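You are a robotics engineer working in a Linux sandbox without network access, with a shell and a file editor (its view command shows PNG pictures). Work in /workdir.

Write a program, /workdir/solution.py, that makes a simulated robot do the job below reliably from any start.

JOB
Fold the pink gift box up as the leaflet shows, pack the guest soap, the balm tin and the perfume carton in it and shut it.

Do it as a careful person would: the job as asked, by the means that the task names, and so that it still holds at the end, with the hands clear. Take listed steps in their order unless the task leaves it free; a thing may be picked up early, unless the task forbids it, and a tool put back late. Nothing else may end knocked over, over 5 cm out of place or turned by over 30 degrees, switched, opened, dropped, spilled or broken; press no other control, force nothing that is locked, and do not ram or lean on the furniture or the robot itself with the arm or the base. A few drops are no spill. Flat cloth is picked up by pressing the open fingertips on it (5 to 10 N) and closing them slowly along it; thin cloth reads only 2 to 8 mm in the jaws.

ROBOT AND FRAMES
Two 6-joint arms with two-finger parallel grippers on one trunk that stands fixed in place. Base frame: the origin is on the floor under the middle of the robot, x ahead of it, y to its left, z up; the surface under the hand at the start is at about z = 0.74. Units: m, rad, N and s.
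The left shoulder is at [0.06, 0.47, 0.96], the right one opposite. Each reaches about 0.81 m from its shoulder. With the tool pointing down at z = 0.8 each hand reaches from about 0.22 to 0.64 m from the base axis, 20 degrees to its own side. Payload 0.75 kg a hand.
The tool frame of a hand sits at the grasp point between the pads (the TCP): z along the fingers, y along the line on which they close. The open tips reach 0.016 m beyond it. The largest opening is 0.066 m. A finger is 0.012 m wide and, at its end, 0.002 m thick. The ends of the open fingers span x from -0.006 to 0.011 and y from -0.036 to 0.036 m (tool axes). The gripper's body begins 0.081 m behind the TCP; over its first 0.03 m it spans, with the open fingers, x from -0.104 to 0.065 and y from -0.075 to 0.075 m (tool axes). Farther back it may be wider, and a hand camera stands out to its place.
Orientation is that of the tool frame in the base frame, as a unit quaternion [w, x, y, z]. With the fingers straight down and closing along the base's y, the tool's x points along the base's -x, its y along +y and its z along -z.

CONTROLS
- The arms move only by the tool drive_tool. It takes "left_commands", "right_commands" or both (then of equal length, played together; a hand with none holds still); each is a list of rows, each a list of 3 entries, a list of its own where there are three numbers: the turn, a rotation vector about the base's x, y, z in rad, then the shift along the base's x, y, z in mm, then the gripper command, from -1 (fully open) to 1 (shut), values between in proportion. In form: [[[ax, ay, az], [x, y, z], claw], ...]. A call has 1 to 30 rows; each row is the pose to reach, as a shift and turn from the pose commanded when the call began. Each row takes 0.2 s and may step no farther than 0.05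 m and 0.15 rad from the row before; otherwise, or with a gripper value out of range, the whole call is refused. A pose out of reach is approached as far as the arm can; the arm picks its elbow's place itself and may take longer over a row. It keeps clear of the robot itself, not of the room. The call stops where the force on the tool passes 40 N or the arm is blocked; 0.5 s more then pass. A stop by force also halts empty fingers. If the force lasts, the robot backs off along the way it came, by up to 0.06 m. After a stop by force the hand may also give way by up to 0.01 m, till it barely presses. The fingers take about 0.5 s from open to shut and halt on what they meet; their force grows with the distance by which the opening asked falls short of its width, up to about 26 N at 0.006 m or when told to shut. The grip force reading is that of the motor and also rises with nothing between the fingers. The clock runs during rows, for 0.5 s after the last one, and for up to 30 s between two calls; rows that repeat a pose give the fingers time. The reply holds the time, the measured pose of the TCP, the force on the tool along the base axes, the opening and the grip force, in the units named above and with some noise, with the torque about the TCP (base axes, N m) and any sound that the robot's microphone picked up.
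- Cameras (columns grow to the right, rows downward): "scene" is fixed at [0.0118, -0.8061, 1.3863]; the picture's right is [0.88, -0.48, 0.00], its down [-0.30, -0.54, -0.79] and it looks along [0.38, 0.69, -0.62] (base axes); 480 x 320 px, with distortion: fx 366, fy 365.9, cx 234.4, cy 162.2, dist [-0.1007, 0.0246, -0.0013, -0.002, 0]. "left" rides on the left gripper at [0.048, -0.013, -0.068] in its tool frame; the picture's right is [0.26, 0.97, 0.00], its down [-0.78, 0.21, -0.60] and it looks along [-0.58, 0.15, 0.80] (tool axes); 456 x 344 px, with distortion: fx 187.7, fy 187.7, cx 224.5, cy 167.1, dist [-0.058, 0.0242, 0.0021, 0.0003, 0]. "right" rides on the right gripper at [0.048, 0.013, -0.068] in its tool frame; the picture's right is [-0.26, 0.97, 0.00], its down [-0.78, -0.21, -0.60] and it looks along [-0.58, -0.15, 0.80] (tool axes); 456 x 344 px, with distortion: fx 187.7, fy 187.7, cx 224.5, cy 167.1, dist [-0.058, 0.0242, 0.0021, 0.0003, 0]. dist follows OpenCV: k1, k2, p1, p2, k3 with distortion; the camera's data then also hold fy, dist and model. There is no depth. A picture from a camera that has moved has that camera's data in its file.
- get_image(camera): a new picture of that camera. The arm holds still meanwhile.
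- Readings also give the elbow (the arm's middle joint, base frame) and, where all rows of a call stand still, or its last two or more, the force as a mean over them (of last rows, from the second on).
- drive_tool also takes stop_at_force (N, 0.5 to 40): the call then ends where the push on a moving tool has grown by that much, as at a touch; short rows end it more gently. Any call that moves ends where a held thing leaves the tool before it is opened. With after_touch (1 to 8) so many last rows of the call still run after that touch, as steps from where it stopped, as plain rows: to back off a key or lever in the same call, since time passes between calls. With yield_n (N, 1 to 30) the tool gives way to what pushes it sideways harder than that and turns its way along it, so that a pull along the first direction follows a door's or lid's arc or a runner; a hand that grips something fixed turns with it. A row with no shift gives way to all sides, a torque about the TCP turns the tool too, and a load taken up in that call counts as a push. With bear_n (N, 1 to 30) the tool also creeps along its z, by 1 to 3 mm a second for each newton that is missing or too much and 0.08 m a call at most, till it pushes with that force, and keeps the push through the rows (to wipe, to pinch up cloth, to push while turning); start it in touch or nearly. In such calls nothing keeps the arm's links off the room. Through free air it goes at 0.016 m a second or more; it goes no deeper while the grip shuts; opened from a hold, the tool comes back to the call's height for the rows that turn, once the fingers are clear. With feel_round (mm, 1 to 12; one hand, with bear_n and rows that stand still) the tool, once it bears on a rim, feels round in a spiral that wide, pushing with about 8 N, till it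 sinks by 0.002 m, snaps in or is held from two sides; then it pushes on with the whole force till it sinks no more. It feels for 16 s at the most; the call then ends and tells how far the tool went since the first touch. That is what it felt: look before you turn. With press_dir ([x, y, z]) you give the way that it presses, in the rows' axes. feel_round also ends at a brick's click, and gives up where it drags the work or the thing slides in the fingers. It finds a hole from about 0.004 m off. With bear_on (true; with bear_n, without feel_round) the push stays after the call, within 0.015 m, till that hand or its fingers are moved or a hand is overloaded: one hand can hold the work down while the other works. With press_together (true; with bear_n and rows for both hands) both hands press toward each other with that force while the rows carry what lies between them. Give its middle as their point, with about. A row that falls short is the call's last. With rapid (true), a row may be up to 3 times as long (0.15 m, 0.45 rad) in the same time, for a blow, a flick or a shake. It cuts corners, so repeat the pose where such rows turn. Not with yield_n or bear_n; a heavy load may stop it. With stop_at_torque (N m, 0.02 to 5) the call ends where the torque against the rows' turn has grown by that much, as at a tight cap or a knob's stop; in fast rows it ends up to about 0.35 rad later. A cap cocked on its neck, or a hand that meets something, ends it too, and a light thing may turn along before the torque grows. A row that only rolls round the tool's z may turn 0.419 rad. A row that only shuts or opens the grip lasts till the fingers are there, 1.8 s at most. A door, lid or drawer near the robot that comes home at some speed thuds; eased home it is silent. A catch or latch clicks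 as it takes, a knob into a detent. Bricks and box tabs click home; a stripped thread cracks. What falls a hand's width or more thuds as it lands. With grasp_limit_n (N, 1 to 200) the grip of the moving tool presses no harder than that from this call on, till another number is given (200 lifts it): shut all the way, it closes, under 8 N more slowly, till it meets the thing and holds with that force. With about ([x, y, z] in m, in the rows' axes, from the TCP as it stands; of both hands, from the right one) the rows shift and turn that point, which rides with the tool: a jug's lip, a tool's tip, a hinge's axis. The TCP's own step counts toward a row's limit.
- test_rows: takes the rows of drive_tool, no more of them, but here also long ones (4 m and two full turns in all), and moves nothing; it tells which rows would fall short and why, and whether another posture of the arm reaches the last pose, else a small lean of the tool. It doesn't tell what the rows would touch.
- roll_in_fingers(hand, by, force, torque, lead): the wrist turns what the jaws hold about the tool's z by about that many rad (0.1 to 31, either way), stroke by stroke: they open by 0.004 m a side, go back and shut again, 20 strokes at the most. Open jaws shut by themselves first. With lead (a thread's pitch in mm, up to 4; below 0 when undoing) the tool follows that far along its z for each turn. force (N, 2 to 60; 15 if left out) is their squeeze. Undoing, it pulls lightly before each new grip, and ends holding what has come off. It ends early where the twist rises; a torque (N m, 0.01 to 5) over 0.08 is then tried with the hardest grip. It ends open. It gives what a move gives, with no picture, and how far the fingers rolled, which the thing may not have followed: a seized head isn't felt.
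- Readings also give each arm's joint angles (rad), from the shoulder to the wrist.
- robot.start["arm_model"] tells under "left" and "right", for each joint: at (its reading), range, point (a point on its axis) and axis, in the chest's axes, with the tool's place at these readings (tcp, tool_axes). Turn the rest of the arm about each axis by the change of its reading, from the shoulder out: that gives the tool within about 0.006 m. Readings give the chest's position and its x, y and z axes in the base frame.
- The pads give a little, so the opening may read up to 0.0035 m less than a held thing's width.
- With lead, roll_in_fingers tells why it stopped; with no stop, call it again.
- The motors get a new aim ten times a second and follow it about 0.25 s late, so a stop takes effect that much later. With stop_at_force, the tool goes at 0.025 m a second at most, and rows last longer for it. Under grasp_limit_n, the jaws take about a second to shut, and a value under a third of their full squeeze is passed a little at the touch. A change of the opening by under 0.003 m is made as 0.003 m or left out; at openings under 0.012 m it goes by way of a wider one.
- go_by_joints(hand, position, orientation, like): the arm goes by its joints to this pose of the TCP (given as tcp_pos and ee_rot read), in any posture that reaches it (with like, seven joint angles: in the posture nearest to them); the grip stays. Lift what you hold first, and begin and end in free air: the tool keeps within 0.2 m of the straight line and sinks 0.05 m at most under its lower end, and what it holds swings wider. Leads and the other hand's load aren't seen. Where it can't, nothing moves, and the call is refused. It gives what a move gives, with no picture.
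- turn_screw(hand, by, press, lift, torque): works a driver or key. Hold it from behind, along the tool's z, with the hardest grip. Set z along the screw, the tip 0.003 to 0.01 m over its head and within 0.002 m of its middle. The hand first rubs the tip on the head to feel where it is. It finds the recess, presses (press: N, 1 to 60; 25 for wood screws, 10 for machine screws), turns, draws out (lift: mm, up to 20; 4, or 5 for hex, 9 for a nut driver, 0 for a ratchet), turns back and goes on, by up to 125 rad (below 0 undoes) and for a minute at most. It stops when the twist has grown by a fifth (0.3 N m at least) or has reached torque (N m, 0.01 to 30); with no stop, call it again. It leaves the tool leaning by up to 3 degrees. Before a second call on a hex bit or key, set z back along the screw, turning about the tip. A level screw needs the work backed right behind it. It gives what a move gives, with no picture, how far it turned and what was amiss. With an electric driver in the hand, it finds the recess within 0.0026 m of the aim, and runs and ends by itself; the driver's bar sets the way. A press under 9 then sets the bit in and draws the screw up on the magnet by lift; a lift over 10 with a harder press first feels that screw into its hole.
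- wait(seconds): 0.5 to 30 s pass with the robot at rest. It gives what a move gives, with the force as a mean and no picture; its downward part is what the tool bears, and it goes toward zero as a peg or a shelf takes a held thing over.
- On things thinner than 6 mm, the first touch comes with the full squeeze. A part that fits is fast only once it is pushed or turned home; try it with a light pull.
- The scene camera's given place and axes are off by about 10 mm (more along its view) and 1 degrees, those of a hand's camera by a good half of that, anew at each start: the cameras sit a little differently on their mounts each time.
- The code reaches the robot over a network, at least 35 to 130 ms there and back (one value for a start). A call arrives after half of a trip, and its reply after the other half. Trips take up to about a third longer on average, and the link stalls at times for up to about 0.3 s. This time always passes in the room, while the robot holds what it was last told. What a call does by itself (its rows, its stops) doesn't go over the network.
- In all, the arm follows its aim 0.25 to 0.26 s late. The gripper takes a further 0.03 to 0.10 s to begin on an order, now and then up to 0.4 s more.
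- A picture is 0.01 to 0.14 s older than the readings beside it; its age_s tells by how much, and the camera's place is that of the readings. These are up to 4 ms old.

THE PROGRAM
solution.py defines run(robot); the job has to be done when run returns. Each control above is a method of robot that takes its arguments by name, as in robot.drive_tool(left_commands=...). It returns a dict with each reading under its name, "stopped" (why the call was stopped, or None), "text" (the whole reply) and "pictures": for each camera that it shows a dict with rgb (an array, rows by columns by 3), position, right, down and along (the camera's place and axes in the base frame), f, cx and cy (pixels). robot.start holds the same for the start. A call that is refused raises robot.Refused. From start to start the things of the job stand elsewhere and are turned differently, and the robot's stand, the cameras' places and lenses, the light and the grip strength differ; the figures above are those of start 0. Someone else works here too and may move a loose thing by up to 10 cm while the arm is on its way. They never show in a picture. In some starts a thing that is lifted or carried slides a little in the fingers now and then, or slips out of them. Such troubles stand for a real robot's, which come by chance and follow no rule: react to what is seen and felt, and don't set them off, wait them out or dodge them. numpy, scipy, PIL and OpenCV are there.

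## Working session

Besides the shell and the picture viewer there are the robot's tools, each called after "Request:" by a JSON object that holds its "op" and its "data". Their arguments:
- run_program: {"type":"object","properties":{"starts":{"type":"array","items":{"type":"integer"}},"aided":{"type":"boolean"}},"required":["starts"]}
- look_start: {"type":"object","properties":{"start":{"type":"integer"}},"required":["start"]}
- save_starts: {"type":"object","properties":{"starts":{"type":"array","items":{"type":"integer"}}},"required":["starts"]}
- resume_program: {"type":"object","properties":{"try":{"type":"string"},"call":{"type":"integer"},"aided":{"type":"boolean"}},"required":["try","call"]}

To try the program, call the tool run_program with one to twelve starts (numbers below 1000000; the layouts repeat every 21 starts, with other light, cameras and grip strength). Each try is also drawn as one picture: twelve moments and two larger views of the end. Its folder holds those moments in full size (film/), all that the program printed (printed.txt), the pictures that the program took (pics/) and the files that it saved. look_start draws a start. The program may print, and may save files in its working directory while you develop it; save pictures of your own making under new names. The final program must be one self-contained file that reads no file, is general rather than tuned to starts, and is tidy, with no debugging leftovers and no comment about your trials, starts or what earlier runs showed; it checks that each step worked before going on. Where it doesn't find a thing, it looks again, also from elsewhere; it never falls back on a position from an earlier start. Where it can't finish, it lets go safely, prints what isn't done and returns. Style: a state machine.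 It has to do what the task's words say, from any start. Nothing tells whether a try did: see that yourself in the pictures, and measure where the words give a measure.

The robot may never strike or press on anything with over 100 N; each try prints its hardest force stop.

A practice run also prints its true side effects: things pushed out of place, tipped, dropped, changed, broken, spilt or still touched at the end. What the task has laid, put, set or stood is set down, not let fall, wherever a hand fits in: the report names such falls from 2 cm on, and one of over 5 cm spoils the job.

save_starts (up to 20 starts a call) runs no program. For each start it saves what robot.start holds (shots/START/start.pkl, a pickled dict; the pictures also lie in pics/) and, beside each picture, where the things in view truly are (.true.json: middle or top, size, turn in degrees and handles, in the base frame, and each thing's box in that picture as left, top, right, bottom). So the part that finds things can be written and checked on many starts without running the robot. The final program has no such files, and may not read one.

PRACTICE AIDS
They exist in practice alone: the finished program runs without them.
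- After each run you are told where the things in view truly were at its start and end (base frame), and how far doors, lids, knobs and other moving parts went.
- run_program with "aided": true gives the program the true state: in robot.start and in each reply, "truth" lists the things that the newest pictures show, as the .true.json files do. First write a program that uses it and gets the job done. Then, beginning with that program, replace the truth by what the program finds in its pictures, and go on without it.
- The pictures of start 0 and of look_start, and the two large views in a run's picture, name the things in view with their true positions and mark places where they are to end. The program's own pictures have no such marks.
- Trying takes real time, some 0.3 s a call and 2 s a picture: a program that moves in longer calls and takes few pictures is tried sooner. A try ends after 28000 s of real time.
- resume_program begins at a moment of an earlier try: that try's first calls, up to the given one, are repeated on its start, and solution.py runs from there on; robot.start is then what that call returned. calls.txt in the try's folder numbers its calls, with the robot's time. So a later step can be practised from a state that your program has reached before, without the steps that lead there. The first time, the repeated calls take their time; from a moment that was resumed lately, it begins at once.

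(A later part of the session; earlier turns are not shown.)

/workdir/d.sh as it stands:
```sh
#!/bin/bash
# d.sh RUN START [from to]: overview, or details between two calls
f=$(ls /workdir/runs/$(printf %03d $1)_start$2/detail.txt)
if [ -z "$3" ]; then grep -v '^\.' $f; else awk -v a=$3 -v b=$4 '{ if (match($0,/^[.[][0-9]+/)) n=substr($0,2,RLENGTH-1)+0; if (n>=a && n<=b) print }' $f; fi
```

```bash
cd /workdir && sed -n 1,430p src/50_job.py
```

```text
# ---------------------------------------------------------------- the job

# Viewpoints (distance, tilt, spin, lean, ahead) from which the arms are calibrated.
HIGH_VIEWS = ((520, 50, 0, 10, 0), (520, 5, -80, 0, 20), (380, 20, -45, 0, 0),
              (330, 15, 0, 10, 0), (400, 35, 50, 10, 0))
LOW_VIEWS = ((290, 38, 0, 0, 0), (250, 55, 0, 5, 0), (230, 30, 45, 5, 0), (220, 8, 80, 0, 0),
             (220, 5, 0, 0, 0), (270, -15, -70, 0, 15), (220, 10, -90, 0, 0), (240, 30, -60, 0, 0))
# Spots (ahead, to the hand's own side) that are looked at when a gift is missing.
SEARCH_SPOTS = (380, 330), (380, 170), (450, 450), (520, 250)

ENDS = 1, -1
SIDES, FRONT_EARS, BACK_EARS = ([(name, end) for end in ENDS]
                                for name in ("side", "front ear", "back ear"))
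FRONT = ["front", "top", "inner"]
LOCKED = dict(zip(SIDES + FRONT_EARS + FRONT, (89, 89, 90, 90, 89, 84, 95)))

FIRST_STATES = "sides", "hook", "tuck", "back", "wings", "flap"     # of the six stages
NEED_ROOM = "ears", "hook", "front", "tuck", "wings", "flap", "back", "shut"
HARD_GRIP, EDGE_GRIP = 200, 9
LIGHT_GRIPS = 6, 7.5, 9, 9      # one after the other, while the jaws' own friction stalls them
PRESS = 22      # a fingertip's push that keeps the box from sliding


class Job:
    """The state machine: each state is a method that does one step and names the next state.

    survey -> clear -> drag -> sharpen -> sides -> ears
    -> advance -> clear -> turn -> hook -> front
    -> advance -> clear -> turn -> tuck
    -> advance -> clear -> turn -> back
    -> advance -> clear -> turn -> wings
    -> advance -> clear -> turn -> flap -> pack -> shut -> done

    A state names itself again until it has seen or felt that its step worked.
    Trouble leads to recover, and from there back to the state that had it.
    """

    def __init__(self, robot):
        self.rig = Rig(robot)
        self.right, self.left = self.arms = self.rig.arms
        self.room, self.box, self.stages = Room(), None, []
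        self.gifts, self.packed, self.sightings = {}, set(), []
        self.unsure = []        # the creases that the present step may change
        self.dip = {arm: CARD for arm in self.arms}     # how low a tip has to go to meet an edge
        self.ground = {arm: 0.0 for arm in self.arms}   # the height at which it feels the table
        self.state, self.troubled, self.tries = "survey", None, Counter()

    def run(self):
        try:
            while self.state != "done":
                self.state = self.step()
            print("The box is folded, packed and shut.")
        except Exception as reason:     # whatever it is, the hands have to let go
            print(f"Gave up: {reason}. Not done: {', '.join(self.undone())}.")
        self.let_go()

    def undone(self):
        folded = self.box is not None and self.walls_stand() and self.box["flap"] >= 48
        return (["folding the box"] * (not folded)
                + ["packing the " + gift.name for gift in GIFTS if gift not in self.packed]
                + ["shutting the lid"])

    def step(self):
        """Run the present state; a box that has slid out of the hands' room is first put back."""
        if self.state != "recover":
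            self.troubled, self.unsure = self.state, []
        try:
            if self.state in NEED_ROOM and not self.has_room(8, 16):
                return "turn"
            return getattr(self, self.state)()
        except Trouble as trouble:
            print(f"Trouble at '{self.state}': {trouble}")
            return "recover"

    def recover(self):
        """Take the hands away, look at the box afresh and try the step again."""
        self.attempt("getting out of trouble", 25)
        self.let_go()
        if self.troubled != "survey":
            self.look(*self.unsure)
        return self.troubled

    def attempt(self, what, limit):
        """Count a try at something, and give up when there were too many."""
        self.tries[what] += 1
        if self.tries[what] > limit:
            raise GiveUp(f"{limit} tries failed at {what}")

    # ---- moving

    def other(self, arm):
        return self.left if arm is self.right else self.right

    def hand_at(self, end):
        return self.right if facing(self.right, self.box.place[2]) == end else self.left

    def go(self, arm, *way, **options):
        """Move a hand through poses in the world; the other one, if it is idle, makes way."""
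        other = self.other(arm)
        balls = np.array([hand_balls(pose) for pose in way])[:, :, None] - hand_balls(other.goal())
        gap = (norm(balls, axis=-1) - HAND_BALLS[:, 3] - HAND_BALLS[:, 3:]).min()
        if gap < 40 and other.goal().p[2] > 130:
            self.rest(other)
        self.rig.move({arm: way}, **options)

    def work(self, arm, *way, **options):
        """Move a hand through poses in the box frame."""
        self.go(arm, *self.on_box(arm, way), **options)

    def work_both(self, *ways, step):
        self.rig.move({arm: self.on_box(arm, way) for arm, way in zip(self.arms, ways)}, step)

    def on_box(self, arm, way):
        return [pose.at(self.box.place).raised(self.ground[arm]) for pose in way]

    def shortfall(self, arm):
        """How far a hand is from where it was told to be, in the box frame."""
        return (arm.goal().p - arm.pose().p) @ Rz(self.box.place[2])

    def resting(self, arm):
        return viewpoint(arm, V(380, -330 * arm.side, 0), 420, 10, lean=10)

    def rising(self, arm, height=100):
        pose = arm.goal()
        return [pose, pose.raised(max(height - pose.p[2], 0))]

    def rest(self, *arms):
        self.rig.move({arm: self.rising(arm) + [self.resting(arm)] for arm in arms})

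    def let_go(self):
        """Release what is pinched, back the fingers out the way they point and rest the arms."""
        for arm in sorted(self.arms, key=lambda arm: norm(arm.row.force)):
            pose = arm.pose().opened(min(arm.width + 12, FULL_OPEN) * (arm.width > 1))
            ways = [pose.shifted(-70 * pose.R[:, 2]).raised(10), pose.raised(70)]
            if pose.p[2] < 130:
                with suppress(Trouble):
                    away = max(ways, key=lambda way: min(self.room.margin(arm, way), 10))
                    self.rig.move({arm: [pose, pose, pose, away]}, 12)
        for arm in self.arms:
            with suppress(Trouble):
                self.rest(arm)
            with suppress(Trouble):
                self.rig.jump(arm, self.resting(arm))

    def hover(self, arm, pose):
        """Go to a pose over the box and see from there that the box hasn't moved."""
        self.work(arm, pose, pose, grasp_limit_n=HARD_GRIP)
        self.check_box(arm)

    def pin(self, arm, pose, force):
        """Hold the card down with the fingertips."""
        self.hover(arm, pose.raised(70))
        self.work(arm, pose, pose.pushing(z=-force), step=12)

    def check_pinch(self, arm, what):
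        if not 1 < arm.width < 5:
            raise Trouble(f"the {what} isn't in the fingers")

    # ---- looking

    def check_box(self, arm):
        if misfit([self.rig.picture(arm)], self.box, self.room.leaflet) > 0.05:
            raise Trouble("the box isn't where it was")

    def look(self, *unsure, at=(0, 20, 10)):
        """Measure the box from both hands; if the fit is poor, again from farther off."""
        for search, distance, tilt in ((False, 300, 38), (True, 420, 40), (True, 480, 30)):
            target = placed(V(at), self.box.place)[0]
            self.rig.move({arm: self.rising(arm) + [self.outlook(arm, target, distance, tilt)]
                           for arm in self.arms})
            if self.measure([panel.name for panel in PANELS[1:]] if search else unsure, search):
                return
        raise Trouble("the box doesn't look as it should")

    def outlook(self, arm, target, distance, tilt):
        """A viewpoint on the target at which the hand has room."""
        poses = [viewpoint(arm, target, distance, tilt, lean=lean) for lean in (8, 0, 20, -10, 30)]
        return max(poses, key=lambda pose: min(self.room.margin(arm, pose), 30))

    def pictures(self):
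        return [self.rig.picture(arm) for arm in self.arms]

    def measure(self, unsure, search=False):
        """Fit the box to new pictures; tell if it fits."""
        views = self.pictures()
        box = measure_box(views, self.box, unsure, search)
        good = misfit(views, box, self.room.leaflet) < 0.04
        if good:
            self.box = box
        return good

    def tour(self, arm, viewpoints, margin):
        """Pictures of the blank from those viewpoints at which the hand has room."""
        views = []
        for numbers in viewpoints:
            pose = viewpoint(arm, placed(V((0, 25, 0)), self.box.place)[0], *numbers)
            if self.room.margin(arm, pose) > margin:
                self.go(arm, pose, pose)
                views.append(self.rig.picture(arm))
        self.rest(arm)
        return views

    def calibrate(self, views):
        """Calibrate the arms on these and the earlier views of the blank."""
        turn, origin = Rz(self.box.place[2]), self.box.place * V(1, 1, 0)
        group = [(view, (view.eye - origin) @ turn, turn.T @ view.axes)
                 for view in views if locate_camera(view, self.box)]
        if any(sum(view.arm is arm for view, _, _ in group) < 2 for arm in self.arms):
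            raise Trouble("the flat box isn't seen well enough")
        self.box, miss = fit_arms(self.arms, self.sightings + [group])
        if miss > 2.5:
            raise Trouble("the pictures of the flat box disagree")
        self.sightings.append(group)

    def find_gifts(self, missing, views=()):
        """Find the gifts in the views at hand, and in new ones from more and more places."""
        for spot in (None, *SEARCH_SPOTS):
            if spot:
                targets = {arm: V(*spot, 0) * V(1, -arm.side, 1) for arm in self.arms}
                self.rig.move({arm: self.rising(arm, 160) + [self.outlook(arm, target, 420, 10)]
                               for arm, target in targets.items()})
                views = [*views, *self.pictures()]
            likeness = 0.35 if spot == SEARCH_SPOTS[-1] else 0.58
            found = {gift: find_gift(views, gift, self.room, likeness) for gift in missing}
            self.gifts.update({gift: place for gift, place in found.items() if place is not None})
            missing = [gift for gift in missing if found[gift] is None]
            if not missing:
                return
        raise Trouble(f"the {missing[0].name} is nowhere to be seen")

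    def spot_gift(self, arm, gift):
        """Measure a gift under the hand; tell if it is there."""
        place = find_gift([self.rig.picture(arm)], gift, self.room)
        if place is not None:
            self.gifts[gift] = place
        return place is not None

    # ---- handling the gifts

    def gift_hand(self, gift):
        return self.right if gift is CARTON else self.left

    def holds(self, arm, gift):
        return abs(arm.width - gift.width) < 5

    def check_gift(self, arm, gift):
        if not self.holds(arm, gift):
            raise Trouble(f"the {gift.name} isn't in the fingers")

    def pick(self, arm, gift, goal=None):
        """Take a light hold of a gift where it is seen to lie; gives the grip and its frame."""
        for height in (70, 70, 95, 120):
            grip, place = choose_grip(self.room, arm, gift, self.gifts[gift], goal)
            self.go(arm, *[grip.at(place).raised(height).opened(FULL_OPEN)] * 2)
            if not self.spot_gift(arm, gift):
                self.find_gifts([gift])
                continue
            shift = wrap(self.gifts[gift] - place, V(1e4, 1e4, 180)) * V(1, 1, gift is not TIN)
            if norm(shift) < 15:
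                break
        else:
            raise Trouble(f"the {gift.name} isn't where it was seen")
        pose = grip.at(place + shift)
        self.go(arm, pose.raised(25).opened(FULL_OPEN), pose.opened(gift.width + 18), step=15)
        for limit in LIGHT_GRIPS:
            if arm.width > gift.width + 1:
                self.go(arm, pose, pose, pose, grasp_limit_n=limit)
        self.check_gift(arm, gift)
        return grip, place + shift

    def carry_height(self, gift, start, goal):
        """How high a gift must be lifted for it and the hand to clear what is on the way."""
        others = [placed(gift_corners(g), self.gifts[g]) for g in GIFTS if g is not gift]
        things = np.vstack([self.box.edges()[0]] + others)
        aside = cKDTree(np.linspace(start[:2], goal[:2], 40)).query(things[:, :2])[0]
        headroom = np.interp(aside, (55, 60, 130, 131), (0, 50, 50, 500))
        return 14 + np.max(things[:, 2] - headroom, initial=0)

    def put(self, arm, gift, grip, start, goal, floor=0):
        """Carry a gift to a goal and set it down; in trouble, take it back."""
        lifted = grip.raised(self.carry_height(gift, start, goal))
        try:
            self.go(arm, lifted.at(start), lifted.at(goal), carrying=True, step=20)
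            self.check_gift(arm, gift)
            if floor:
                self.check_box(arm)
        except Trouble:
            if self.holds(arm, gift):
                self.go(arm, *self.rising(arm, lifted.p[2]), lifted.at(start))
                self.set_down(arm, grip.at(start), 16)
            raise
        self.gifts[gift] = goal
        self.set_down(arm, grip.at(goal).raised(floor), 7 if floor else 16)

    def set_down(self, arm, pose, play):
        """Lower a gift, open the jaws by play and lift the hand off it."""
        self.go(arm, pose.raised(6), pose, pose, carrying=True, step=12)
        pose = pose.opened(arm.width + play)
        self.go(arm, pose, pose, pose)
        self.go(arm, pose.raised(50), *[pose.raised(70).opened(FULL_OPEN)] * 3,
                grasp_limit_n=HARD_GRIP)

    def keep_out(self):
        """A tree of the points that the box and the hands will cover in the stages to come."""
        boxes = [self.box] + [stage.box.moved(before.box.place)
                              for before, stage in zip(self.stages, self.stages[1:])]
        return cKDTree(np.vstack([swept(self.room, *pair) for pair in zip(boxes, self.stages)]))

    def put_aside(self, arm, gift, grip, place):
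        """Lay a held gift where it is out of the way."""
        others = [self.gifts[other] for other in GIFTS if other is not gift]
        spot = choose_spot(self.room, self.keep_out(), arm, grip, gift, place, others)
        self.put(arm, gift, grip, place, spot)
        if not self.spot_gift(arm, gift):
            self.find_gifts([gift])
        self.rest(arm)

    # ---- getting ready for a stage

    def survey(self):
        """Find the blank, calibrate the arms on it, map the table and plan the stages."""
        self.attempt("finding the things", 3)
        for arm in sorted(self.arms, key=lambda arm: arm.side * arm.pose().p[1]):
            self.rig.jump(arm, self.resting(arm))
        aside, scene = self.pictures(), self.rig.picture()
        self.rig.move({arm: [viewpoint(arm, V(390, -60, 0), 480, 40, lean=10)]
                       for arm in self.arms})
        views = self.pictures()
        self.box, self.sightings = find_blank(views + [scene]), []
        self.rest(self.left)
        for arm in self.arms:
            views += self.tour(arm, HIGH_VIEWS, 15)
            fit_mount(arm, [view for view in views if view.arm is arm])
        self.calibrate(views)
        views += aside
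        for view in views:
            view.eye, view.axes = view.arm.eye(view.joints)
        if locate_camera(scene, self.box):
            views.append(scene)
        self.room = Room(find_table(views))
        self.room.leaflet = find_leaflet(views, self.box, self.room)
        self.find_gifts(GIFTS, views)
        self.stages = plan_stages(self.room, self.arms, self.box)
        return "clear"

    def clear(self):
        """Put aside any gift that is hard to get at or lies where the box or the hands will be."""
        keep_out = self.keep_out()
        for gift in sorted(GIFTS, key=lambda gift: -self.gifts[gift][0]):
            place, arm = self.gifts[gift], self.gift_hand(gift)
            handy = self.room.margin(arm, gift_grip(arm).at(turned_alike(gift, place))).max() > 20
            if (gift_room(keep_out, gift, place) < 20 or not handy) and self.tries[gift] < 5:
                self.tries[gift] += 1
                self.put_aside(arm, gift, *self.pick(arm, gift))
                return "clear"
        return "drag" if len(self.stages) == len(FIRST_STATES) else "turn"

    def has_room(self, loss, enough):
        """Whether the hands have enough room for the stage, or nearly as much as was planned."""
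        stage = self.stages[0]
        planned, actual = (min(self.room.margin(arm, pose.at(place)) for arm, pose in stage.poses)
                           for place in (stage.box.place, self.box.place))
        return actual > min(planned - loss, enough)

    def in_place(self):
        off = wrap(self.box.place - self.stages[0].box.place, V(1e4, 1e4, 360))
        return self.has_room(5, 20) and norm(off[:2]) < 20 and abs(off[2]) < 6

    def drag(self):
        """Slide the flat blank into place under the fingertips of both hands."""
        self.look()
        if self.in_place():
            return "sharpen"
        self.attempt("sliding the flat box into place", 7)
        start = self.box.place
        places = [place for place in route(self.room, self.box, self.stages[0].box.place)
                  if abs(place[2] - start[2]) < 56]
        turn = places[-1][2] - start[2]
        places = V(start, *places, places[-1] + np.clip(turn, -4, 4) * UP)
        ways = drag_poses(self.room, self.arms, places)
        for arm, poses in ways.items():
            pulls = 4.5 * unit(np.diff([pose.p for pose in poses], axis=0)) - 7 * UP
            self.go(arm, poses[0].raised(40))
            ways[arm] = [poses[0], poses[0].pushing(z=-7), poses[0].pushing(*pulls[0]),
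                         *[pose.pushing(*pull) for pose, pull in zip(poses[1:], pulls)],
                         poses[-1].pushing(z=-7), poses[-1], poses[-1].raised(50)]
        self.rig.move(ways, step=12, abreast=True)
        self.box = self.box.moved(places[-2])
        return "drag"

    def sharpen(self):
        """Calibrate again from close by, in postures like those of the work."""
        self.attempt("calibrating the arms", 3)
        self.rest(self.left)
        self.calibrate([view for arm in self.arms for view in self.tour(arm, LOW_VIEWS, 20)])
        self.look()
        return "sides"

    def advance(self):
        """Leave a finished stage, and see whether the gifts still lie where they did."""
        self.rest(*self.arms)
        views = self.pictures()
        for gift in GIFTS:
            place = find_gift(views, gift, self.room)
            if place is not None and norm((place - self.gifts[gift])[:2]) > 25:
                self.gifts[gift] = place
        self.stages.pop(0)
        return "clear"

    def turn(self):
        """Carry the box by a side wall to the place of the stage."""
        if self.in_place():
            return FIRST_STATES[-len(self.stages)]
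        self.attempt("turning the box", 24)
        places = [self.box.place] + route(self.room, self.box, self.stages[0].box.place)
        usual = self.left if wrap((places[1][2] + places[-1][2]) / 2) < 15 else self.right
        arm, end, grip = max(
            ((arm, end, side_grip(arm, end, self.box["side", end]))
             for arm, end in product((usual, self.other(usual)), (-1, 1))),
            key=lambda choice: min(*self.room.margin(choice[0], choice[2].at(places)), 18))
        self.rest(self.other(arm))
        self.hover(arm, grip.opened(30).raised(50))
        self.work(arm, grip.opened(30), grip, grip, grip, step=20)
        self.check_pinch(arm, "side wall")
        self.go(arm, *[grip.raised(3).at(place) for place in places], step=15)
        self.box = self.box.moved(places[-1])
        self.work(arm, grip, *[grip.opened(30)] * 3, grip.opened(30).raised(50))
        self.look(*[("side", end)] * (not self.walls_stand()))
        return "turn"
```

```bash
cd /workdir && sed -n 430,836p src/50_job.py
```

```text
    # ---- folding a panel that lies flat

    def prise(self, arm, leaf):
        """Give a flat panel a first bend, enough to get a fingertip under its edge."""
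        self.hover(arm, leaf.lever(arm, 0, 6, leaf.depth + 10).raised(67))
        for inset, lift in leaf.levers:
            self.lever(arm, leaf, inset, lift)
        self.box[leaf.name] = 8
        self.look(leaf.name, at=leaf.sight())
        if self.box[leaf.name] < 3:
            raise Trouble(f"the {spoken(leaf.name)} still lies flat")

    def lever(self, arm, leaf, inset, lift):
        """One fingertip stands inside the hinge while the other lifts the edge by friction."""
        width = leaf.depth + inset - 1

        def pressing(tilt, opening=0, force=PRESS):
            pose = leaf.lever(arm, inset, tilt, max(width, opening))
            return pose.opened(opening).pushing(z=-force)

        while self.room.margin(arm, pressing(-lift).at(self.box.place)) < 8 and lift > 18:
            lift -= 2
        level = np.degrees(self.dip[arm] / width)
        down = leaf.lever(arm, inset, level, width + 7)
        self.work(arm, *[down.raised(20)] * 2, down, down.pushing(z=-4), step=8)
        for level in (level, level - 1):
            self.work(arm, *[pressing(level, width - 3, 5)] * 3, grasp_limit_n=EDGE_GRIP)
            # An outer tip that sticks on the table draws the hand outward as the jaws close.
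            drawn = self.shortfall(arm)[:2] @ cs(leaf.azimuth)
            if arm.width + drawn < width + 2.3:
                break
        inset -= np.clip(drawn - 1.5, 0, 5)
        self.ground[arm] = np.clip(self.ground[arm] - 0.6 * (self.shortfall(arm)[2] + 0.5), -2, 3)
        self.work(arm, *[pressing(level, width - 3)] * 3,
                  *map(pressing, np.linspace(level, -lift, 8)))
        held = arm.width > 0.85 * leaf.depth
        free = pressing(-4, width + 7)
        self.work(arm, pressing(-4), free, free, free, free.pushing(), free.pushing().raised(20))
        if not held:
            self.dip[arm] = np.clip(self.dip[arm] + (-0.5 if drawn > 2 else 0.35), 1, 5)
            raise Trouble(f"the edge of the {spoken(leaf.name)} slipped off the finger")

    def slip_under(self, arm, leaf, reach=10, force=1.5):
        """Slip a fingertip so far under a panel's raised edge."""
        depth = leaf.depth
        self.work(arm, leaf.wedge(arm, depth + 14, 60), leaf.wedge(arm, depth + 12, 15),
                  grasp_limit_n=HARD_GRIP)
        self.work(arm, leaf.wedge(arm, depth + 10, 2.8), leaf.wedge(arm, depth - reach, 2.8, force),
                  step=5)

    def swing(self, arm, leaf, angle, radius=0.7, extra=0, last_tilt=25):
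        """Fold a panel over by an angle with the fingertip that is under it; it springs back."""
        depth = leaf.depth
        way = []
        for a in np.linspace(20, angle, 14):
            force = 1.5 + a / 60 + np.interp(a, (130, 145), (0, extra))
            tilt = np.interp(a, (50, 110), (42, last_tilt))
            way.append(leaf.under(arm, a, radius * depth, force, tilt))
        self.work(arm, *way[:5], step=8)
        shifts = np.linspace(np.clip(self.shortfall(arm), -8, 8), ZERO, 10)
        self.work(arm, *map(Pose.shifted, way[4:], shifts), step=8)
        self.work(arm, *[pose.pushing() for pose in way[:1:-1]], leaf.wedge(arm, depth + 10, 70),
                  step=15)

    # ---- first stage: the side walls and their ears

    def sides(self):
        """Fold the side walls up."""
        for end in ENDS:
            if self.box["side", end] < 58:
                self.fold_side(self.hand_at(end), side_leaf(end), 141)
                return "sides"
        return "ears"

    def fold_side(self, arm, leaf, angle):
        """Crease a side wall by swinging it over by an angle, while the other hand pins the box."""
        self.attempt("folding the " + spoken(leaf.name), 10)
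        self.unsure = [leaf.name]
        if self.box[leaf.name] < 10:
            self.prise(arm, leaf)
        self.pin(self.other(arm), leaf.pin(self.other(arm)), 18)
        self.slip_under(arm, leaf)
        self.swing(arm, leaf, angle)
        self.box[leaf.name] = sprung_back(angle)
        self.look(leaf.name, at=leaf.sight())

    def ears(self):
        """Turn the four ears in."""
        for end in ENDS:
            for name, way, angle in (("front ear", -1, 155), ("back ear", 1, 150)):
                if self.box[name, end] < 62:
                    self.attempt("folding the ears", 9)
                    self.fold_ear(self.hand_at(end), (name, end), way, angle)
                    self.look(("side", end))
                    return "ears"
        return "advance"

    def fold_ear(self, arm, ear, way, angle):
        """Pinch an ear and turn it in by an angle; it springs back."""
        name, end = ear
        grip = ear_grip(arm, end, way, self.box[ear], self.box["side", end])
        self.unsure = [ear, ("side", end)]
        self.hover(arm, grip.opened(30).raised(60))
        self.work(arm, grip.opened(30), grip, grip, grip, step=20)
        self.check_pinch(arm, name)
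        self.work(arm, *[ear_grip(arm, end, way, a) for a in np.linspace(self.box[ear], angle, 10)],
                  step=12)
        self.check_pinch(arm, name)
        self.box[ear] = sprung_back(angle - 8)
        self.work(arm, *[ear_grip(arm, end, way, a) for a in np.linspace(angle, 104, 4)])
        free = ear_grip(arm, end, way, 104).opened(36)
        self.work(arm, free, free, free, free.raised(60))

    # ---- second stage: the front wall

    def hook(self):
        """Crease the top of the front wall beforehand, so that it will hook over the ears."""
        right, left = self.arms
        if self.box["top"] + self.box["inner"] > 62:
            return "front"
        self.attempt("creasing the top of the front wall", 6)
        self.unsure = ["top", "front"]
        if self.box["top"] + self.box["inner"] < 12:
            self.prise(right, TOP_LEAF)
        self.pin(left, TOP_LEAF.pin(left), 20)
        for leaf, angle, radius in ((TOP_LEAF, 50, 0.7), (TOP_LEAF._replace(width=0), 155, 0.52)):
            self.slip_under(right, leaf)
            self.swing(right, leaf, angle, radius, extra=3, last_tilt=42)
        self.box["top"] = 74
        self.look("top", "front", at=TOP_LEAF.sight())
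        return "hook"

    def walls_stand(self):
        return min(self.box[name] for name in SIDES + ["front"]) > 78

    def front(self):
        """Roll the front wall over the ears and lock it; a click tells that it is locked."""
        if self.walls_stand() and self.rig.clicks:
            self.box.update(LOCKED)
            return "advance"
        self.attempt("locking the front wall", 5)
        self.unsure, self.rig.clicks = FRONT + SIDES, 0
        if self.walls_stand():
            self.hover(self.right, front_grip(self.right).opened(50).raised(50))
            self.work(self.right, front_grip(self.right).opened(50))
        else:
            if self.box["front"] < 8:
                self.lift_front()
            self.roll()
        self.lock()
        self.box.update(LOCKED)
        self.look(*self.unsure)
        return "front"

    def lift_front(self):
        """Give the front wall a first bend by lifting it by the inner wall."""
        right, left = self.arms
        self.pin(left, touch(left, (25, 36, 4), -90, 44), 18)
        self.work(right, nip(right, 0, 30, 70), nip(right, 0, 30), step=20)
        self.work(right, *[nip(right, 0)] * 4, *[nip(right, a, force=3) for a in (10, 20, 30, 38)],
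                  step=10)
        self.work(right, nip(right, 14), *[nip(right, 14, 30)] * 3, nip(right, 14, 30, 60), step=20)
        self.box["front"] = 12
        self.look("front", at=(0, -30, 10))

    def roll(self):
        """Stand the front wall up and hook its top over one ear, then over the other."""
        right, left = self.arms
        self.reach_over_side(1)
        self.work(right, before_front(right, -150, 45), before_front(right, -135, 10))
        self.work(right, before_front(right, -115, 2), before_front(right, -100, 2),
                  before_front(right, -88, 3).pushing(y=2), front_push(right, 22, 3),
                  front_push(right, 40, 4), front_push(right, 55, 4.5), step=8)
        self.draw_side(1)
        self.work(right, front_push(right, 60, 4.5), front_push(right, 75, 5),
                  front_push(right, 88, 6.5), step=8)
        self.work(right, *[front_roll(right, -22, 30, 10, 20).pushing(y=5.5)] * 2, step=5)
        self.work(right, *[front_roll(right, -22, 30, 0, 20).pushing(y=4, z=-12)] * 2, step=5)
        self.release_side(1)
        self.reach_over_side(-1)
        self.work(right, *[front_roll(right, -22, 30, 8, 20).pushing(y=5.5)] * 2, step=5)
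        self.draw_side(-1)
        self.work(right, front_roll(right, -12, 30).pushing(y=4, z=-3),
                  front_roll(right, 5, 28).pushing(y=1, z=-10), step=5)
        self.release_side(-1)
        self.rest(left)
        for dip, height in ((22, 24), (40, 21), (60, 20), (75, 18)):
            self.work(right, *[front_roll(right, dip, height).pushing(z=-12)] * 2, step=4)

    def reach_over_side(self, end):
        """Set the left hand astride a side wall, with its inner tip pinning the floor."""
        self.work(self.left, brace(end, FULL_OPEN, 75))
        self.work(self.left, brace(end, FULL_OPEN), brace(end, FULL_OPEN, force=PRESS), step=12)

    def draw_side(self, end):
        """Close the left jaws until the side wall stands upright."""
        # Drawing the left wall drags the tip toward the shoulder, which adds to its push.
        forces = np.linspace(PRESS, PRESS - 7 * (end < 0), 9)
        widths = np.r_[np.linspace(FULL_OPEN, 39, 8), 39]
        self.work(self.left, *[brace(end, width, force=f) for width, f in zip(widths, forces)])

    def release_side(self, end):
        way = (39, 4), (44, 7), (52, 8), (60, 8), (60, 75)
        self.work(self.left, *[brace(end, width, height) for width, height in way], step=20)

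    def lock(self):
        """Pinch the inner wall against the front wall until its tabs snap into their slots."""
        right = self.right
        pinch = touch(right, (0, -50, 13), 90, 0)
        low = pinch.raised(-6.5)
        self.work(right, *[pinch] * 5, step=20)
        for _ in range(4):
            if right.width < DOUBLE_WALL:
                break
            self.work(right, *[pinch.opened(26)] * 3, *[low.opened(26).pushing(z=-5)] * 2)
            self.work(right, *[low] * 4)
        closed = right.width < DOUBLE_WALL
        self.work(right, *[pinch.raised(-1).pushing(z=-6)] * 2)
        self.work(right, *[pinch.opened(30)] * 3, pinch.opened(30).raised(77), step=20)
        if closed and not self.rig.clicks:
            rim, above = rim_hold(right), rim_hold(right, z=75)
            self.work(right, above)
            self.work(right, rim, *[rim.pushing(z=-14)] * 2, above, step=10)

    # ---- third stage: the back ears

    def tuck(self):
        """Crease the back ears fully against the side walls, so that they clear the back wall."""
        for end in ENDS:
            if self.box["back ear", end] < 86:
                self.attempt("creasing the back ears", 6)
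                flat = self.squeeze_ear(self.hand_at(end), end)
                self.look()
                self.box["back ear", end] = 90 if flat else 80
                return "tuck"
        return "advance"

    def squeeze_ear(self, arm, end):
        """Close the jaws over a corner; tell if they felt the ear lie flat on the side wall."""
        angles = np.linspace(74, 172, 9)
        wide, shut = ear_squeeze(arm, end, 74, 18), ear_squeeze(arm, end, 172).opened(0)
        self.pin(self.other(arm), floor_pin(self.other(arm), end), 14)
        self.work(arm, wide.raised(45), grasp_limit_n=HARD_GRIP)
        self.work(arm, wide, *[ear_squeeze(arm, end, a, -2) for a in angles], shut, shut, step=15)
        flat = 4 < arm.width < 11
        self.work(arm, *[ear_squeeze(arm, end, a, 12) for a in angles[:0:-1]],
                  ear_squeeze(arm, end, 90, 12).raised(45))
        return flat

    # ---- fourth stage: the back wall

    def back(self):
        """Fold the back wall up, then open the lid so wide that it can be pressed on the table."""
        right, left = self.arms
        if 8 < self.box["back"] + self.box["lid"] < 25:
            return "advance"
        self.attempt("folding the back wall", 5)
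        self.unsure = ["back", "lid"]
        grip = front_grip(right)
        self.hover(right, grip.opened(34).raised(50))
        self.work(right, grip.opened(34), *[grip] * 4, step=20)
        if self.box["back"] + self.box["lid"] < 16:
            self.raise_back()
        self.work(right, grip.pushing(z=-10))
        way = [lid_pull(left, back) for back in np.linspace(60, 9, 6)]
        self.work(left, way[0].raised(80))
        self.work(left, *way, *way[::-1], step=10)
        self.work(right, grip, *[grip.opened(34)] * 3, grip.opened(34).raised(50))
        self.box.update({"back": 19, "lid": 0})
        self.look("back", "lid", at=(0, 50, 40))
        return "back"

    def raise_back(self):
        """Tip the held box to get a finger under the lid, and push until the back wall stands."""
        right, left = self.arms
        grip = front_grip(right)
        self.work(right, front_grip(right, 8), front_grip(right, 16), step=5)
        self.work(left, behind_lid(left, 285, 120), behind_lid(left, 265, 50),
                  behind_lid(left, 245, 12), behind_lid(left, 200, 14), step=20)
        self.work(right, front_grip(right, 8), grip, grip.pushing(z=-10), step=5)
        way = [lid_push(left, back, lid, out, force=1.5) for back, lid, out in (
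            (15, 8, 100), (30, 8, 85), (45, 8, 65), (60, 8, 55), (80, 10, 50), (90, 22, 50))]
        self.work(left, *way, way[-1], step=12)
        self.work(left, *[pose.pushing() for pose in way[:0:-1]],
                  behind_lid(left, 255, 70), behind_lid(left, 245, 165), step=20)

    # ---- fifth stage: the lid's wings

    def wings(self):
        """Crease the lid's wings so far that they spring back to upright."""
        for end in ENDS:
            if self.box["wing", end] < 80:
                self.fold_on_lid(self.hand_at(end), wing_leaf(end, self.stages[0].lean), 178)
                return "wings"
        return "advance"

    def fold_on_lid(self, arm, leaf, angle):
        """Crease a wing or the flap, while the other hand rocks the lid down onto the table."""
        self.attempt("folding the " + spoken(leaf.name), 6)
        self.unsure = [leaf.name, "back"]
        other, slope = self.other(arm), self.box["back"] + self.box["lid"]
        arc = [leaf.pin(other, a) for a in np.linspace(slope + 10, 7, 4)]
        self.hover(other, arc[0].raised(55))
        self.work(other, *arc, step=8)
        self.slip_under(arm, leaf, reach=7, force=0)
        self.work(other, leaf.pin(other), leaf.pin(other).pushing(z=-18), step=4)
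        self.swing(arm, leaf, angle, extra=2)
        self.work(other, leaf.pin(other), *arc[::-1], step=4)
        self.box[leaf.name] = sprung_back(angle)
        self.look(*self.unsure, at=leaf.sight())

    # ---- last stage: the lid's flap, the gifts and shutting

    def flap(self):
        """Crease the lid's flap only part way: its spring is what will hold the lid shut."""
        if self.box["flap"] < 48:
            self.fold_on_lid(self.left, FLAP_LEAF, 125)
            return "flap"
        return "pack"

    def pack(self):
        """Lay the next gift in its berth and see that it lies there."""
        gift = next((gift for gift in GIFTS if gift not in self.packed), None)
        if gift is None:
            return "shut"
        self.attempt("packing the " + gift.name, 7)
        arm = self.gift_hand(gift)
        self.rest(*self.arms)
        berth = placed(V(BERTH[gift]), self.box.place)[0] + self.box.place[2] * UP
        grip, place = self.pick(arm, gift, berth)
        if carry_room(self.room, arm, grip, berth) <= 10:
            self.put_aside(arm, gift, grip, place)
            return "pack"
        self.put(arm, gift, grip, place, berth, CARD)
        quality, place = fit_gift([self.rig.picture(arm)], gift, berth)
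        if quality < 0.55 or norm((place - berth)[:2]) > 18:
            raise Trouble(f"the {gift.name} doesn't lie in its place in the box")
        self.go(arm, *self.rising(arm, 160))
        self.packed.add(gift)
        self.look(at=(0, 30, 40))
        return "pack"

    def shut(self):
        """Shut the lid, and see with the hands off it that it stays shut."""
        if self.box["back"] > 80 and self.box["back"] + self.box["lid"] > 172:
            return "done"
        self.attempt("shutting the lid", 4)
        self.unsure = ["back", "lid", "flap"]
        self.raise_lid()
        self.lower_lid()
        self.box.update({"back": 88, "lid": 92, "flap": 88})
        self.look("back", "lid", at=(0, 0, 30))
        return "shut"

    def raise_lid(self):
        """While the right hand holds the box, the left swings the lid half over and keeps it so."""
        right, left = self.arms
        back, lid = max(self.box["back"], 30), max(self.box["lid"], 5)
        self.hover(right, rim_hold(right, z=75))
        self.work(right, rim_hold(right), rim_hold(right).pushing(z=-16), step=10)
        self.work(left, behind_lid(left, 250, 150), behind_lid(left, 245, 50),
                  behind_lid(left, 225, 12), grasp_limit_n=HARD_GRIP)
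        self.work(left, behind_lid(left, 178, 13), lid_push(left, 15, lid, 75),
                  lid_push(left, back, lid, off=10), step=12)
        backs = np.linspace(back + 10, 90, 4)
        widths = np.interp(backs + lid, (25, 50, 65, 95), (0, 30, 46, 62))
        way = [lid_push(left, a, lid, width=width, force=1.4) for a, width in zip(backs, widths)]
        way += [lid_push(left, 90, a, width=62, force=2) for a in (max(lid, 25), 50)]
        self.work(left, *way, step=8)
        self.work(left, lid_push(left, 90, 51, width=62))
        self.work(right, rim_hold(right), rim_hold(right, -43, 52), rim_hold(right, -80, 53),
                  before_flap(right, -95, 80), step=10)
        self.work(right, viewpoint(right, V(0, -20, 40), 230, 55, lean=5))
        self.box.update({"back": 90, "lid": 51})
        self.measure(["back", "lid"])

    def lower_lid(self):
        """The left hand presses the lid down as the right guides the flap behind the front wall."""
        right, left = self.arms
        pose = left.pose()
        tip = pose.p + pose.R @ V(2.5, -pose.width / 2 - 1, TIP) - self.box.place * V(1, 1, 0)
        tip = tip @ Rz(self.box.place[2]) - V(0, WALL_Y, 42.5)

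        def hold(angle, forward=0, down=0):
            return straddle(left, angle, tip[0], norm(tip[1:])).pushing(y=-forward, z=-down)

        self.work(left, hold(64), hold(64), step=5)
        self.box.update({"back": 90, "lid": 64})
        self.measure(["back", "lid"])
        lid, flap = self.box["lid"] + self.box["back"] - 90, self.box["flap"]
        self.work(right, before_flap(right, -95, 80))
        self.work(right, flap_push(right, lid, flap, off=10), flap_push(right, lid, flap), step=5)
        self.work_both([flap_push(right, lid, a, 4) for a in (78, 92, 106)],
                       [hold(64, force) for force in (0, 0, 1, 2, 3)], step=4)
        self.work_both([flap_push(right, a, 106, 4) for a in np.linspace(lid, 77, 9)],
                       [hold(64 + (79 - lid) * t, 3, t) for t in np.linspace(0, 1, 9)], step=100)
        self.work_both([before_flap(right, -48, 47).pushing(y=3), before_flap(right, -56, 50),
                        before_flap(right, -70, 58)],
                       [hold(84, 3, 5), hold(84, 3, 5), hold(86, 1, 5), hold(88, 0, 5)], step=4)
        self.work(right, before_flap(right, -110, 80))
        self.work(left, hold(90, 0, 6), step=5)
        self.work(left, hold(90), hold(82), step=2)


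def run(robot):
    Job(robot).run()
```

```bash
cd /workdir && cat dev/wrap.py; ./d.sh 74 126 | tail -50; ./d.sh 74 138 | tail -40
```

```text
# ======== development only ========
import pickle, glob, time, copy, traceback
np.set_printoptions(precision=1,suppress=True,linewidth=200)
import builtins
OUT=[]
def print(*a):
    t=' '.join(map(str,a)); OUT.append(t); open('detail.txt','a').write(t+'\n')
LOG=[]; TRUTH={}; SNAP={}; LAST={}
def tplace(t): return V(t['centre'][0]*1000,t['centre'][1]*1000,t['yaw'])
def tname(n): return 'pink gift box '+({'front':'front wall','top':'wall top','inner':'inner wall','back':'back wall','flap':'lid flap'}.get(n,n) if isinstance(n,str) else ('right ' if n[1]>0 else 'left ')+n[0].replace('wing','lid wing'))
def short(n): return n if isinstance(n,str) else ''.join(w[0] for w in n[0].split())+'+-'[n[1]<0]
def note(r):
    LAST.update({k:v for k,v in r.items() if k!='pictures'})
    for t in r.get('truth') or []: TRUTH[t['name']]=t
    if r.get('heard'): print('   heard',r['heard'])
    if r.get('stopped'): print('   STOP',r['stopped'][:110],[f'{f.name}:{f.lineno}' for f in traceback.extract_stack()[-8:-4]])
_call=Rig.call
def call(self,tool,**k):
    r=_call(self,tool,**k); note(r); LOG.append(dict(tool=tool,k=k,r=r,truth=dict(TRUTH))); return r
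Rig.call=call
def key(r): return (round(r['clock'],1),tuple(r['left_tcp_pos']))
_step=Job.step
def step(self):
    robot=self.rig.robot; self.rig.robot=None; s=self.sightings
    if not globals().get('SIGHT'): self.sightings=[]
    SNAP[key(LAST)]=pickle.dumps(freeze(self)); self.rig.robot=robot; self.sightings=s
    print(f'[{len(LOG)}] {LAST["clock"]:.1f} {self.state}')
    if self.state==globals().get('STOP'): return 'done'
    try: return _step(self)
    except GiveUp: raise
    except Exception as e:
        print('EXC',repr(e),[f'{f.name}:{f.lineno}' for f in traceback.extract_tb(e.__traceback__)][-6:]); raise
Job.step=step
def tbox(T=TRUTH): return Box(np.r_[tplace(T['pink gift box']),[T.get(tname(p.name),{}).get('now',0) for p in PANELS[1:]]])
SEEN={}
def state():
    if 'pink gift box' not in TRUTH: return ''
    b=tbox(); t=TRUTH['pink gift box']; o=''
    for n,v in [('@',tuple(int(round(x)) for x in b.place)),('tilt',t.get('tilt'))]+[(short(p.name),round(b[p.name])) for p in PANELS[1:]]:
        if SEEN.get(n,0)!=v and (n in('@','tilt') or abs(SEEN.get(n,0)-v)>1): o+=f' {n}={v}'.replace(', ',','); SEEN[n]=v
    return o
_mb=measure_box
def measure_box(views,box,unsure,search=False):
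    b=_mb(views,box,unsure,search); m=misfit(views,b,JOB.room.leaflet)
    LOG[-1]['look']=dict(cams=[(v.eye,v.axes) for v in views],prior=box.values.copy(),unsure=list(unsure),search=search,out=b.values.copy())
    if 'pink gift box' in TRUTH:
        t=tbox(); e=wrap(b.values-t.values)
        print(f'  LOOK err{e[:3]} mis {m:.3f}',' '.join(f'{short(p.name)} {b[p.name]:.0f}/{t[p.name]:.0f}' for p in PANELS[1:] if (p.name in unsure and not search) or abs(b[p.name]-t[p.name])>4),'|'+state())
    else: print(f'  LOOK {b.place} mis {m:.3f}',' '.join(f'{short(n)} {b[n]:.0f}' for n in unsure))
    return b
_mis=misfit
def misfit(views,box,leaflet=None):
    m=_mis(views,box,leaflet)
    if traceback.extract_stack()[-2].name=='check_box': print(f'.{len(LOG)-1} hovermis {m:.3f}')
    return m
_cal=fit_arms
def fit_arms(arms,s):
    b,m=_cal(arms,s); print('  CAL',[len(g) for g in s],round(m,2),b.place-(tbox().place if TRUTH else 0),*[np.degrees(a.offset) for a in arms]); return b,m
_fg=find_gift
def find_gift(v,g,room,*a):
    p=_fg(v,g,room,*a)
    if v: print('  GIFT',g.name,p,'' if p is None or g.name not in TRUTH else wrap(p-tplace(TRUTH[g.name]),V(1e4,1e4,180)))
    return p
_move=Rig.move
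def move(self,ways,*a,**k):
    try: _move(self,ways,*a,**k)
    finally:
        f=[x for x in traceback.extract_stack()[:-1] if x.name not in('go','work','work_both')][-1]; o=f'    .{len(LOG)-1} {f.name}:{f.lineno}'
        pl=JOB.box.place if JOB.box else ZERO; B=Rz(pl[2])
        for arm in ways:
            P,G=arm.pose(),arm.goal(); o+=f' {arm.name[0]}{(P.p+TIP*P.R[:,2]-pl*V(1,1,0))@B} e{(P.p+TIP*P.R[:,2]-G.p-TIP*G.R[:,2])@B} w{arm.width:.1f}'
        print(' '.join(o.split()).replace('[ ','['),'|'+state())
Rig.move=move
def freeze(o):
    import io
    class P(pickle.Pickler):
        def persistent_id(s,x): return x.__name__ if isinstance(x,type) and globals().get(x.__name__) is x else ('G',x.name) if isinstance(x,Gift) else None
    f=io.BytesIO(); P(f).dump(o); return f.getvalue()
def thaw(b):
    import io
    class U(pickle.Unpickler):
        def persistent_load(s,n): return globals()[n] if isinstance(n,str) else [g for g in GIFTS if g.name==n[1]][0]
    return U(io.BytesIO(b)).load()
def run(robot):
    note(robot.start); LOG.append(dict(tool='start',r=robot.start,truth=dict(TRUTH))); t0=time.process_time()
    if robot.start['clock']>0:
        FROM=globals()['FROM']
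        if not isinstance(FROM,str): FROM=min(FROM,key=lambda f:min(abs(k[0]-robot.start['clock']) for k in pickle.load(open(f'/workdir/runs/{f}/snap.pkl','rb'))))
        S=pickle.load(open(f'/workdir/runs/{FROM}/snap.pkl','rb')); k=min(S,key=lambda k:abs(k[0]-robot.start['clock'])); print('resume',k,robot.start['clock'])
        job=thaw(pickle.loads(S[k])); job.rig.robot=robot; LAST.setdefault('left_tcp_pos',k[1])
        if 'AT' in globals(): job.state=AT
        n=max(int(l.split()[0]) for l in open(f'/workdir/runs/{FROM}/calls.txt') if float(l.split()[1])<=robot.start['clock']+0.01); LOG.extend([dict(tool='old')]*n)
        if 'fix' in globals(): fix(job)
    else: job=Job(robot)
    globals()['JOB']=job
    try:
        job.run()
        if 'after' in globals(): after(job)
    except Exception as e:
        print('EXC',repr(e),[f'{f.name}:{f.lineno}' for f in traceback.extract_tb(e.__traceback__)][-6:])
    finally:
        print('calls',len(LOG),'pics',sum(l['tool']=='get_image' for l in LOG),'cpu',round(time.process_time()-t0),'clock',LAST['clock'])
        builtins.print('\n'.join([o for o in OUT if o[0]!='.'][-2:]))
        job.rig.robot=None; SNAP[(1e9,0)]=pickle.dumps(freeze(job)) if globals().get('KEEP') else None
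        pickle.dump(LOG,open('log.pkl','wb')); pickle.dump(SNAP,open('snap.pkl','wb'))
   STOP stopped in row 8 (left hand): the held thing left the tool; the commanded pose is now the measured one ['squeeze_ear:2018', 'work:1452', 'go:1448', 'move:2248']
  LOOK err[-3.5 -2.7 -0.1] mis 0.001 be+ 90/86 be- 73/91 |
[313] 647.4 tuck
[313] 647.4 advance
  GIFT guest soap [536.5 302.   89.8] [-0.5 -3.  -1.2]
  GIFT perfume carton [ 303.2 -437.6    1. ] [-7.8 -1.6  0. ]
  GIFT balm tin [620.  242.1   9.5] [-2.  -3.9 54.5]
[316] 651.0 clear
[316] 651.0 turn
  LOOK err[-3.5 -2.4 -1. ] mis 0.000 be+ 90/86 |
[325] 671.8 turn
[325] 671.8 back
  LOOK err[-3.  -2.5 -1.1] mis 0.000 back 22/21 lid -2/-1 |
[340] 708.3 back
[340] 708.3 advance
  GIFT guest soap [538.2 301.6  90.5] [ 1.2 -3.4 -0.5]
  GIFT perfume carton [ 305.2 -438.2    1. ] [-5.8 -2.2  0. ]
  GIFT balm tin [620.6 242.6  -2.5] [-1.4 -3.4 42.5]
[343] 711.9 clear
[343] 711.9 turn
  LOOK err[-2.4 -2.3 -0.9] mis 0.000  |
[352] 731.7 turn
[352] 731.7 wings
  LOOK err[-2.2 -1.7 -0.5] mis 0.000 back 24/22 w+ 97/91 |
[365] 759.9 wings
  LOOK err[-2.3 -2.  -0.7] mis 0.000 back 24/22 w+ 97/91 w- 96/91 |
[378] 786.8 wings
[378] 786.8 advance
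  GIFT guest soap [536.5 302.8  90.5] [-0.5 -2.2 -0.5]
  GIFT perfume carton [ 304.2 -437.6    1. ] [-6.8 -1.6  0. ]
  GIFT balm tin [620.6 242.8   6.5] [-1.4 -3.2 51.5]
[381] 790.7 clear
[381] 790.7 turn
  LOOK err[-3.4 -1.6 -1. ] mis 0.000 w+ 97/91 w- 96/91 |
[390] 811.4 turn
[390] 811.4 flap
  LOOK err[-2.7 -1.1 -0.7] mis 0.000 back 23/22 flap 0/0 w+ 97/91 w- 96/91 |
[404] 842.7 flap
  LOOK err[-2.9 -1.2 -1.1] mis 0.000 back 23/22 flap 0/0 w+ 97/91 w- 96/91 |
[417] 869.0 flap
  LOOK err[-2.  -1.  -0.2] mis 0.001 back 23/21 flap -0/0 w+ 97/91 w- 96/91 |
[430] 895.9 flap
  LOOK err[-2.6 -1.3 -0.8] mis 0.000 back 23/21 flap -0/0 w+ 97/91 w- 96/91 |
[443] 922.3 flap
  LOOK err[-2.7 -1.7 -1. ] mis 0.002 back 23/21 flap -0/0 w+ 97/91 w- 96/91 |
[456] 949.0 flap
  LOOK err[-2.7 -1.3 -0.3] mis 0.000 back 23/21 flap -0/0 w+ 97/91 w- 96/91 |
[469] 975.4 flap
Gave up: 6 tries failed at folding the flap. Not done: folding the box, packing the guest soap, packing the perfume carton, packing the balm tin, shutting the lid.
calls 473 pics 136 cpu 14 clock 984.3
[322] 659.7 advance
  GIFT guest soap [497.7 400.2  46.2] [-7.3 -3.8  1.2]
  GIFT perfume carton [ 272.9 -334.8   28. ] [-9.1  0.2  1. ]
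  GIFT balm tin [557.3 302.2  20.8] [ -9.7  -4.8 -83.2]
[325] 663.7 clear
[325] 663.7 turn
  LOOK err[-9.5 -2.8 -0.7] mis 0.000 be+ 90/96 |
[334] 683.9 turn
[334] 683.9 back
  LOOK err[-9.  -2.1 -0.8] mis 0.000 back 24/21 lid -4/-1 be+ 90/96 |
[349] 719.8 back
[349] 719.8 advance
  GIFT guest soap [497.  399.4  39.5] [-8.  -4.6 -5.5]
  GIFT perfume carton [ 272.1 -336.9   25. ] [-9.9 -1.9 -2. ]
  GIFT balm tin [558. 301.  -4.] [-9. -6. 72.]
[352] 723.5 clear
[352] 723.5 turn
  LOOK err[-8.3 -3.3 -0.9] mis 0.000 be+ 90/96 |
[361] 743.9 turn
[361] 743.9 wings
  LOOK err[-8.1 -2.8 -0.3] mis 0.000 back 25/22 lid -4/-0 be+ 90/96 w+ 97/91 |
[374] 772.1 wings
  LOOK err[-7.9 -2.4  0.2] mis 0.000 back 25/22 lid -4/-0 be+ 90/96 w+ 97/91 w- -1/0 |
[387] 798.5 wings
  LOOK err[-8.1 -1.9 -0.5] mis 0.001 back 25/22 lid -4/-0 be+ 90/96 w+ 97/91 w- -0/0 |
[400] 825.0 wings
  LOOK err[-8.  -2.6 -0.7] mis 0.000 back 25/22 lid -4/-0 be+ 90/96 w+ 97/91 w- -1/0 |
[413] 851.6 wings
  LOOK err[-6.7 -2.6 -0.2] mis 0.000 back 25/22 lid -4/-0 be+ 90/96 w+ 97/91 w- -1/0 |
[426] 878.1 wings
[426] 878.1 turn
  LOOK err[-8.6 -2.8 -0.1] mis 0.000 lid -4/-0 be+ 90/96 w+ 97/91 |
[435] 895.0 turn
[435] 895.0 wings
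  LOOK err[-7.9 -3.1 -0. ] mis 0.000 back 25/22 lid -4/-0 be+ 90/96 w+ 97/91 w- -0/0 |
[448] 922.6 wings
  LOOK err[-7.9 -2.7 -0. ] mis 0.000 back 25/22 lid -4/-0 be+ 90/96 w+ 97/91 w- -1/0 |
[461] 949.0 wings
Gave up: 6 tries failed at folding the left wing. Not done: folding the box, packing the guest soap, packing the perfume carton, packing the balm tin, shutting the lid.
calls 465 pics 137 cpu 14 clock 957.6
```

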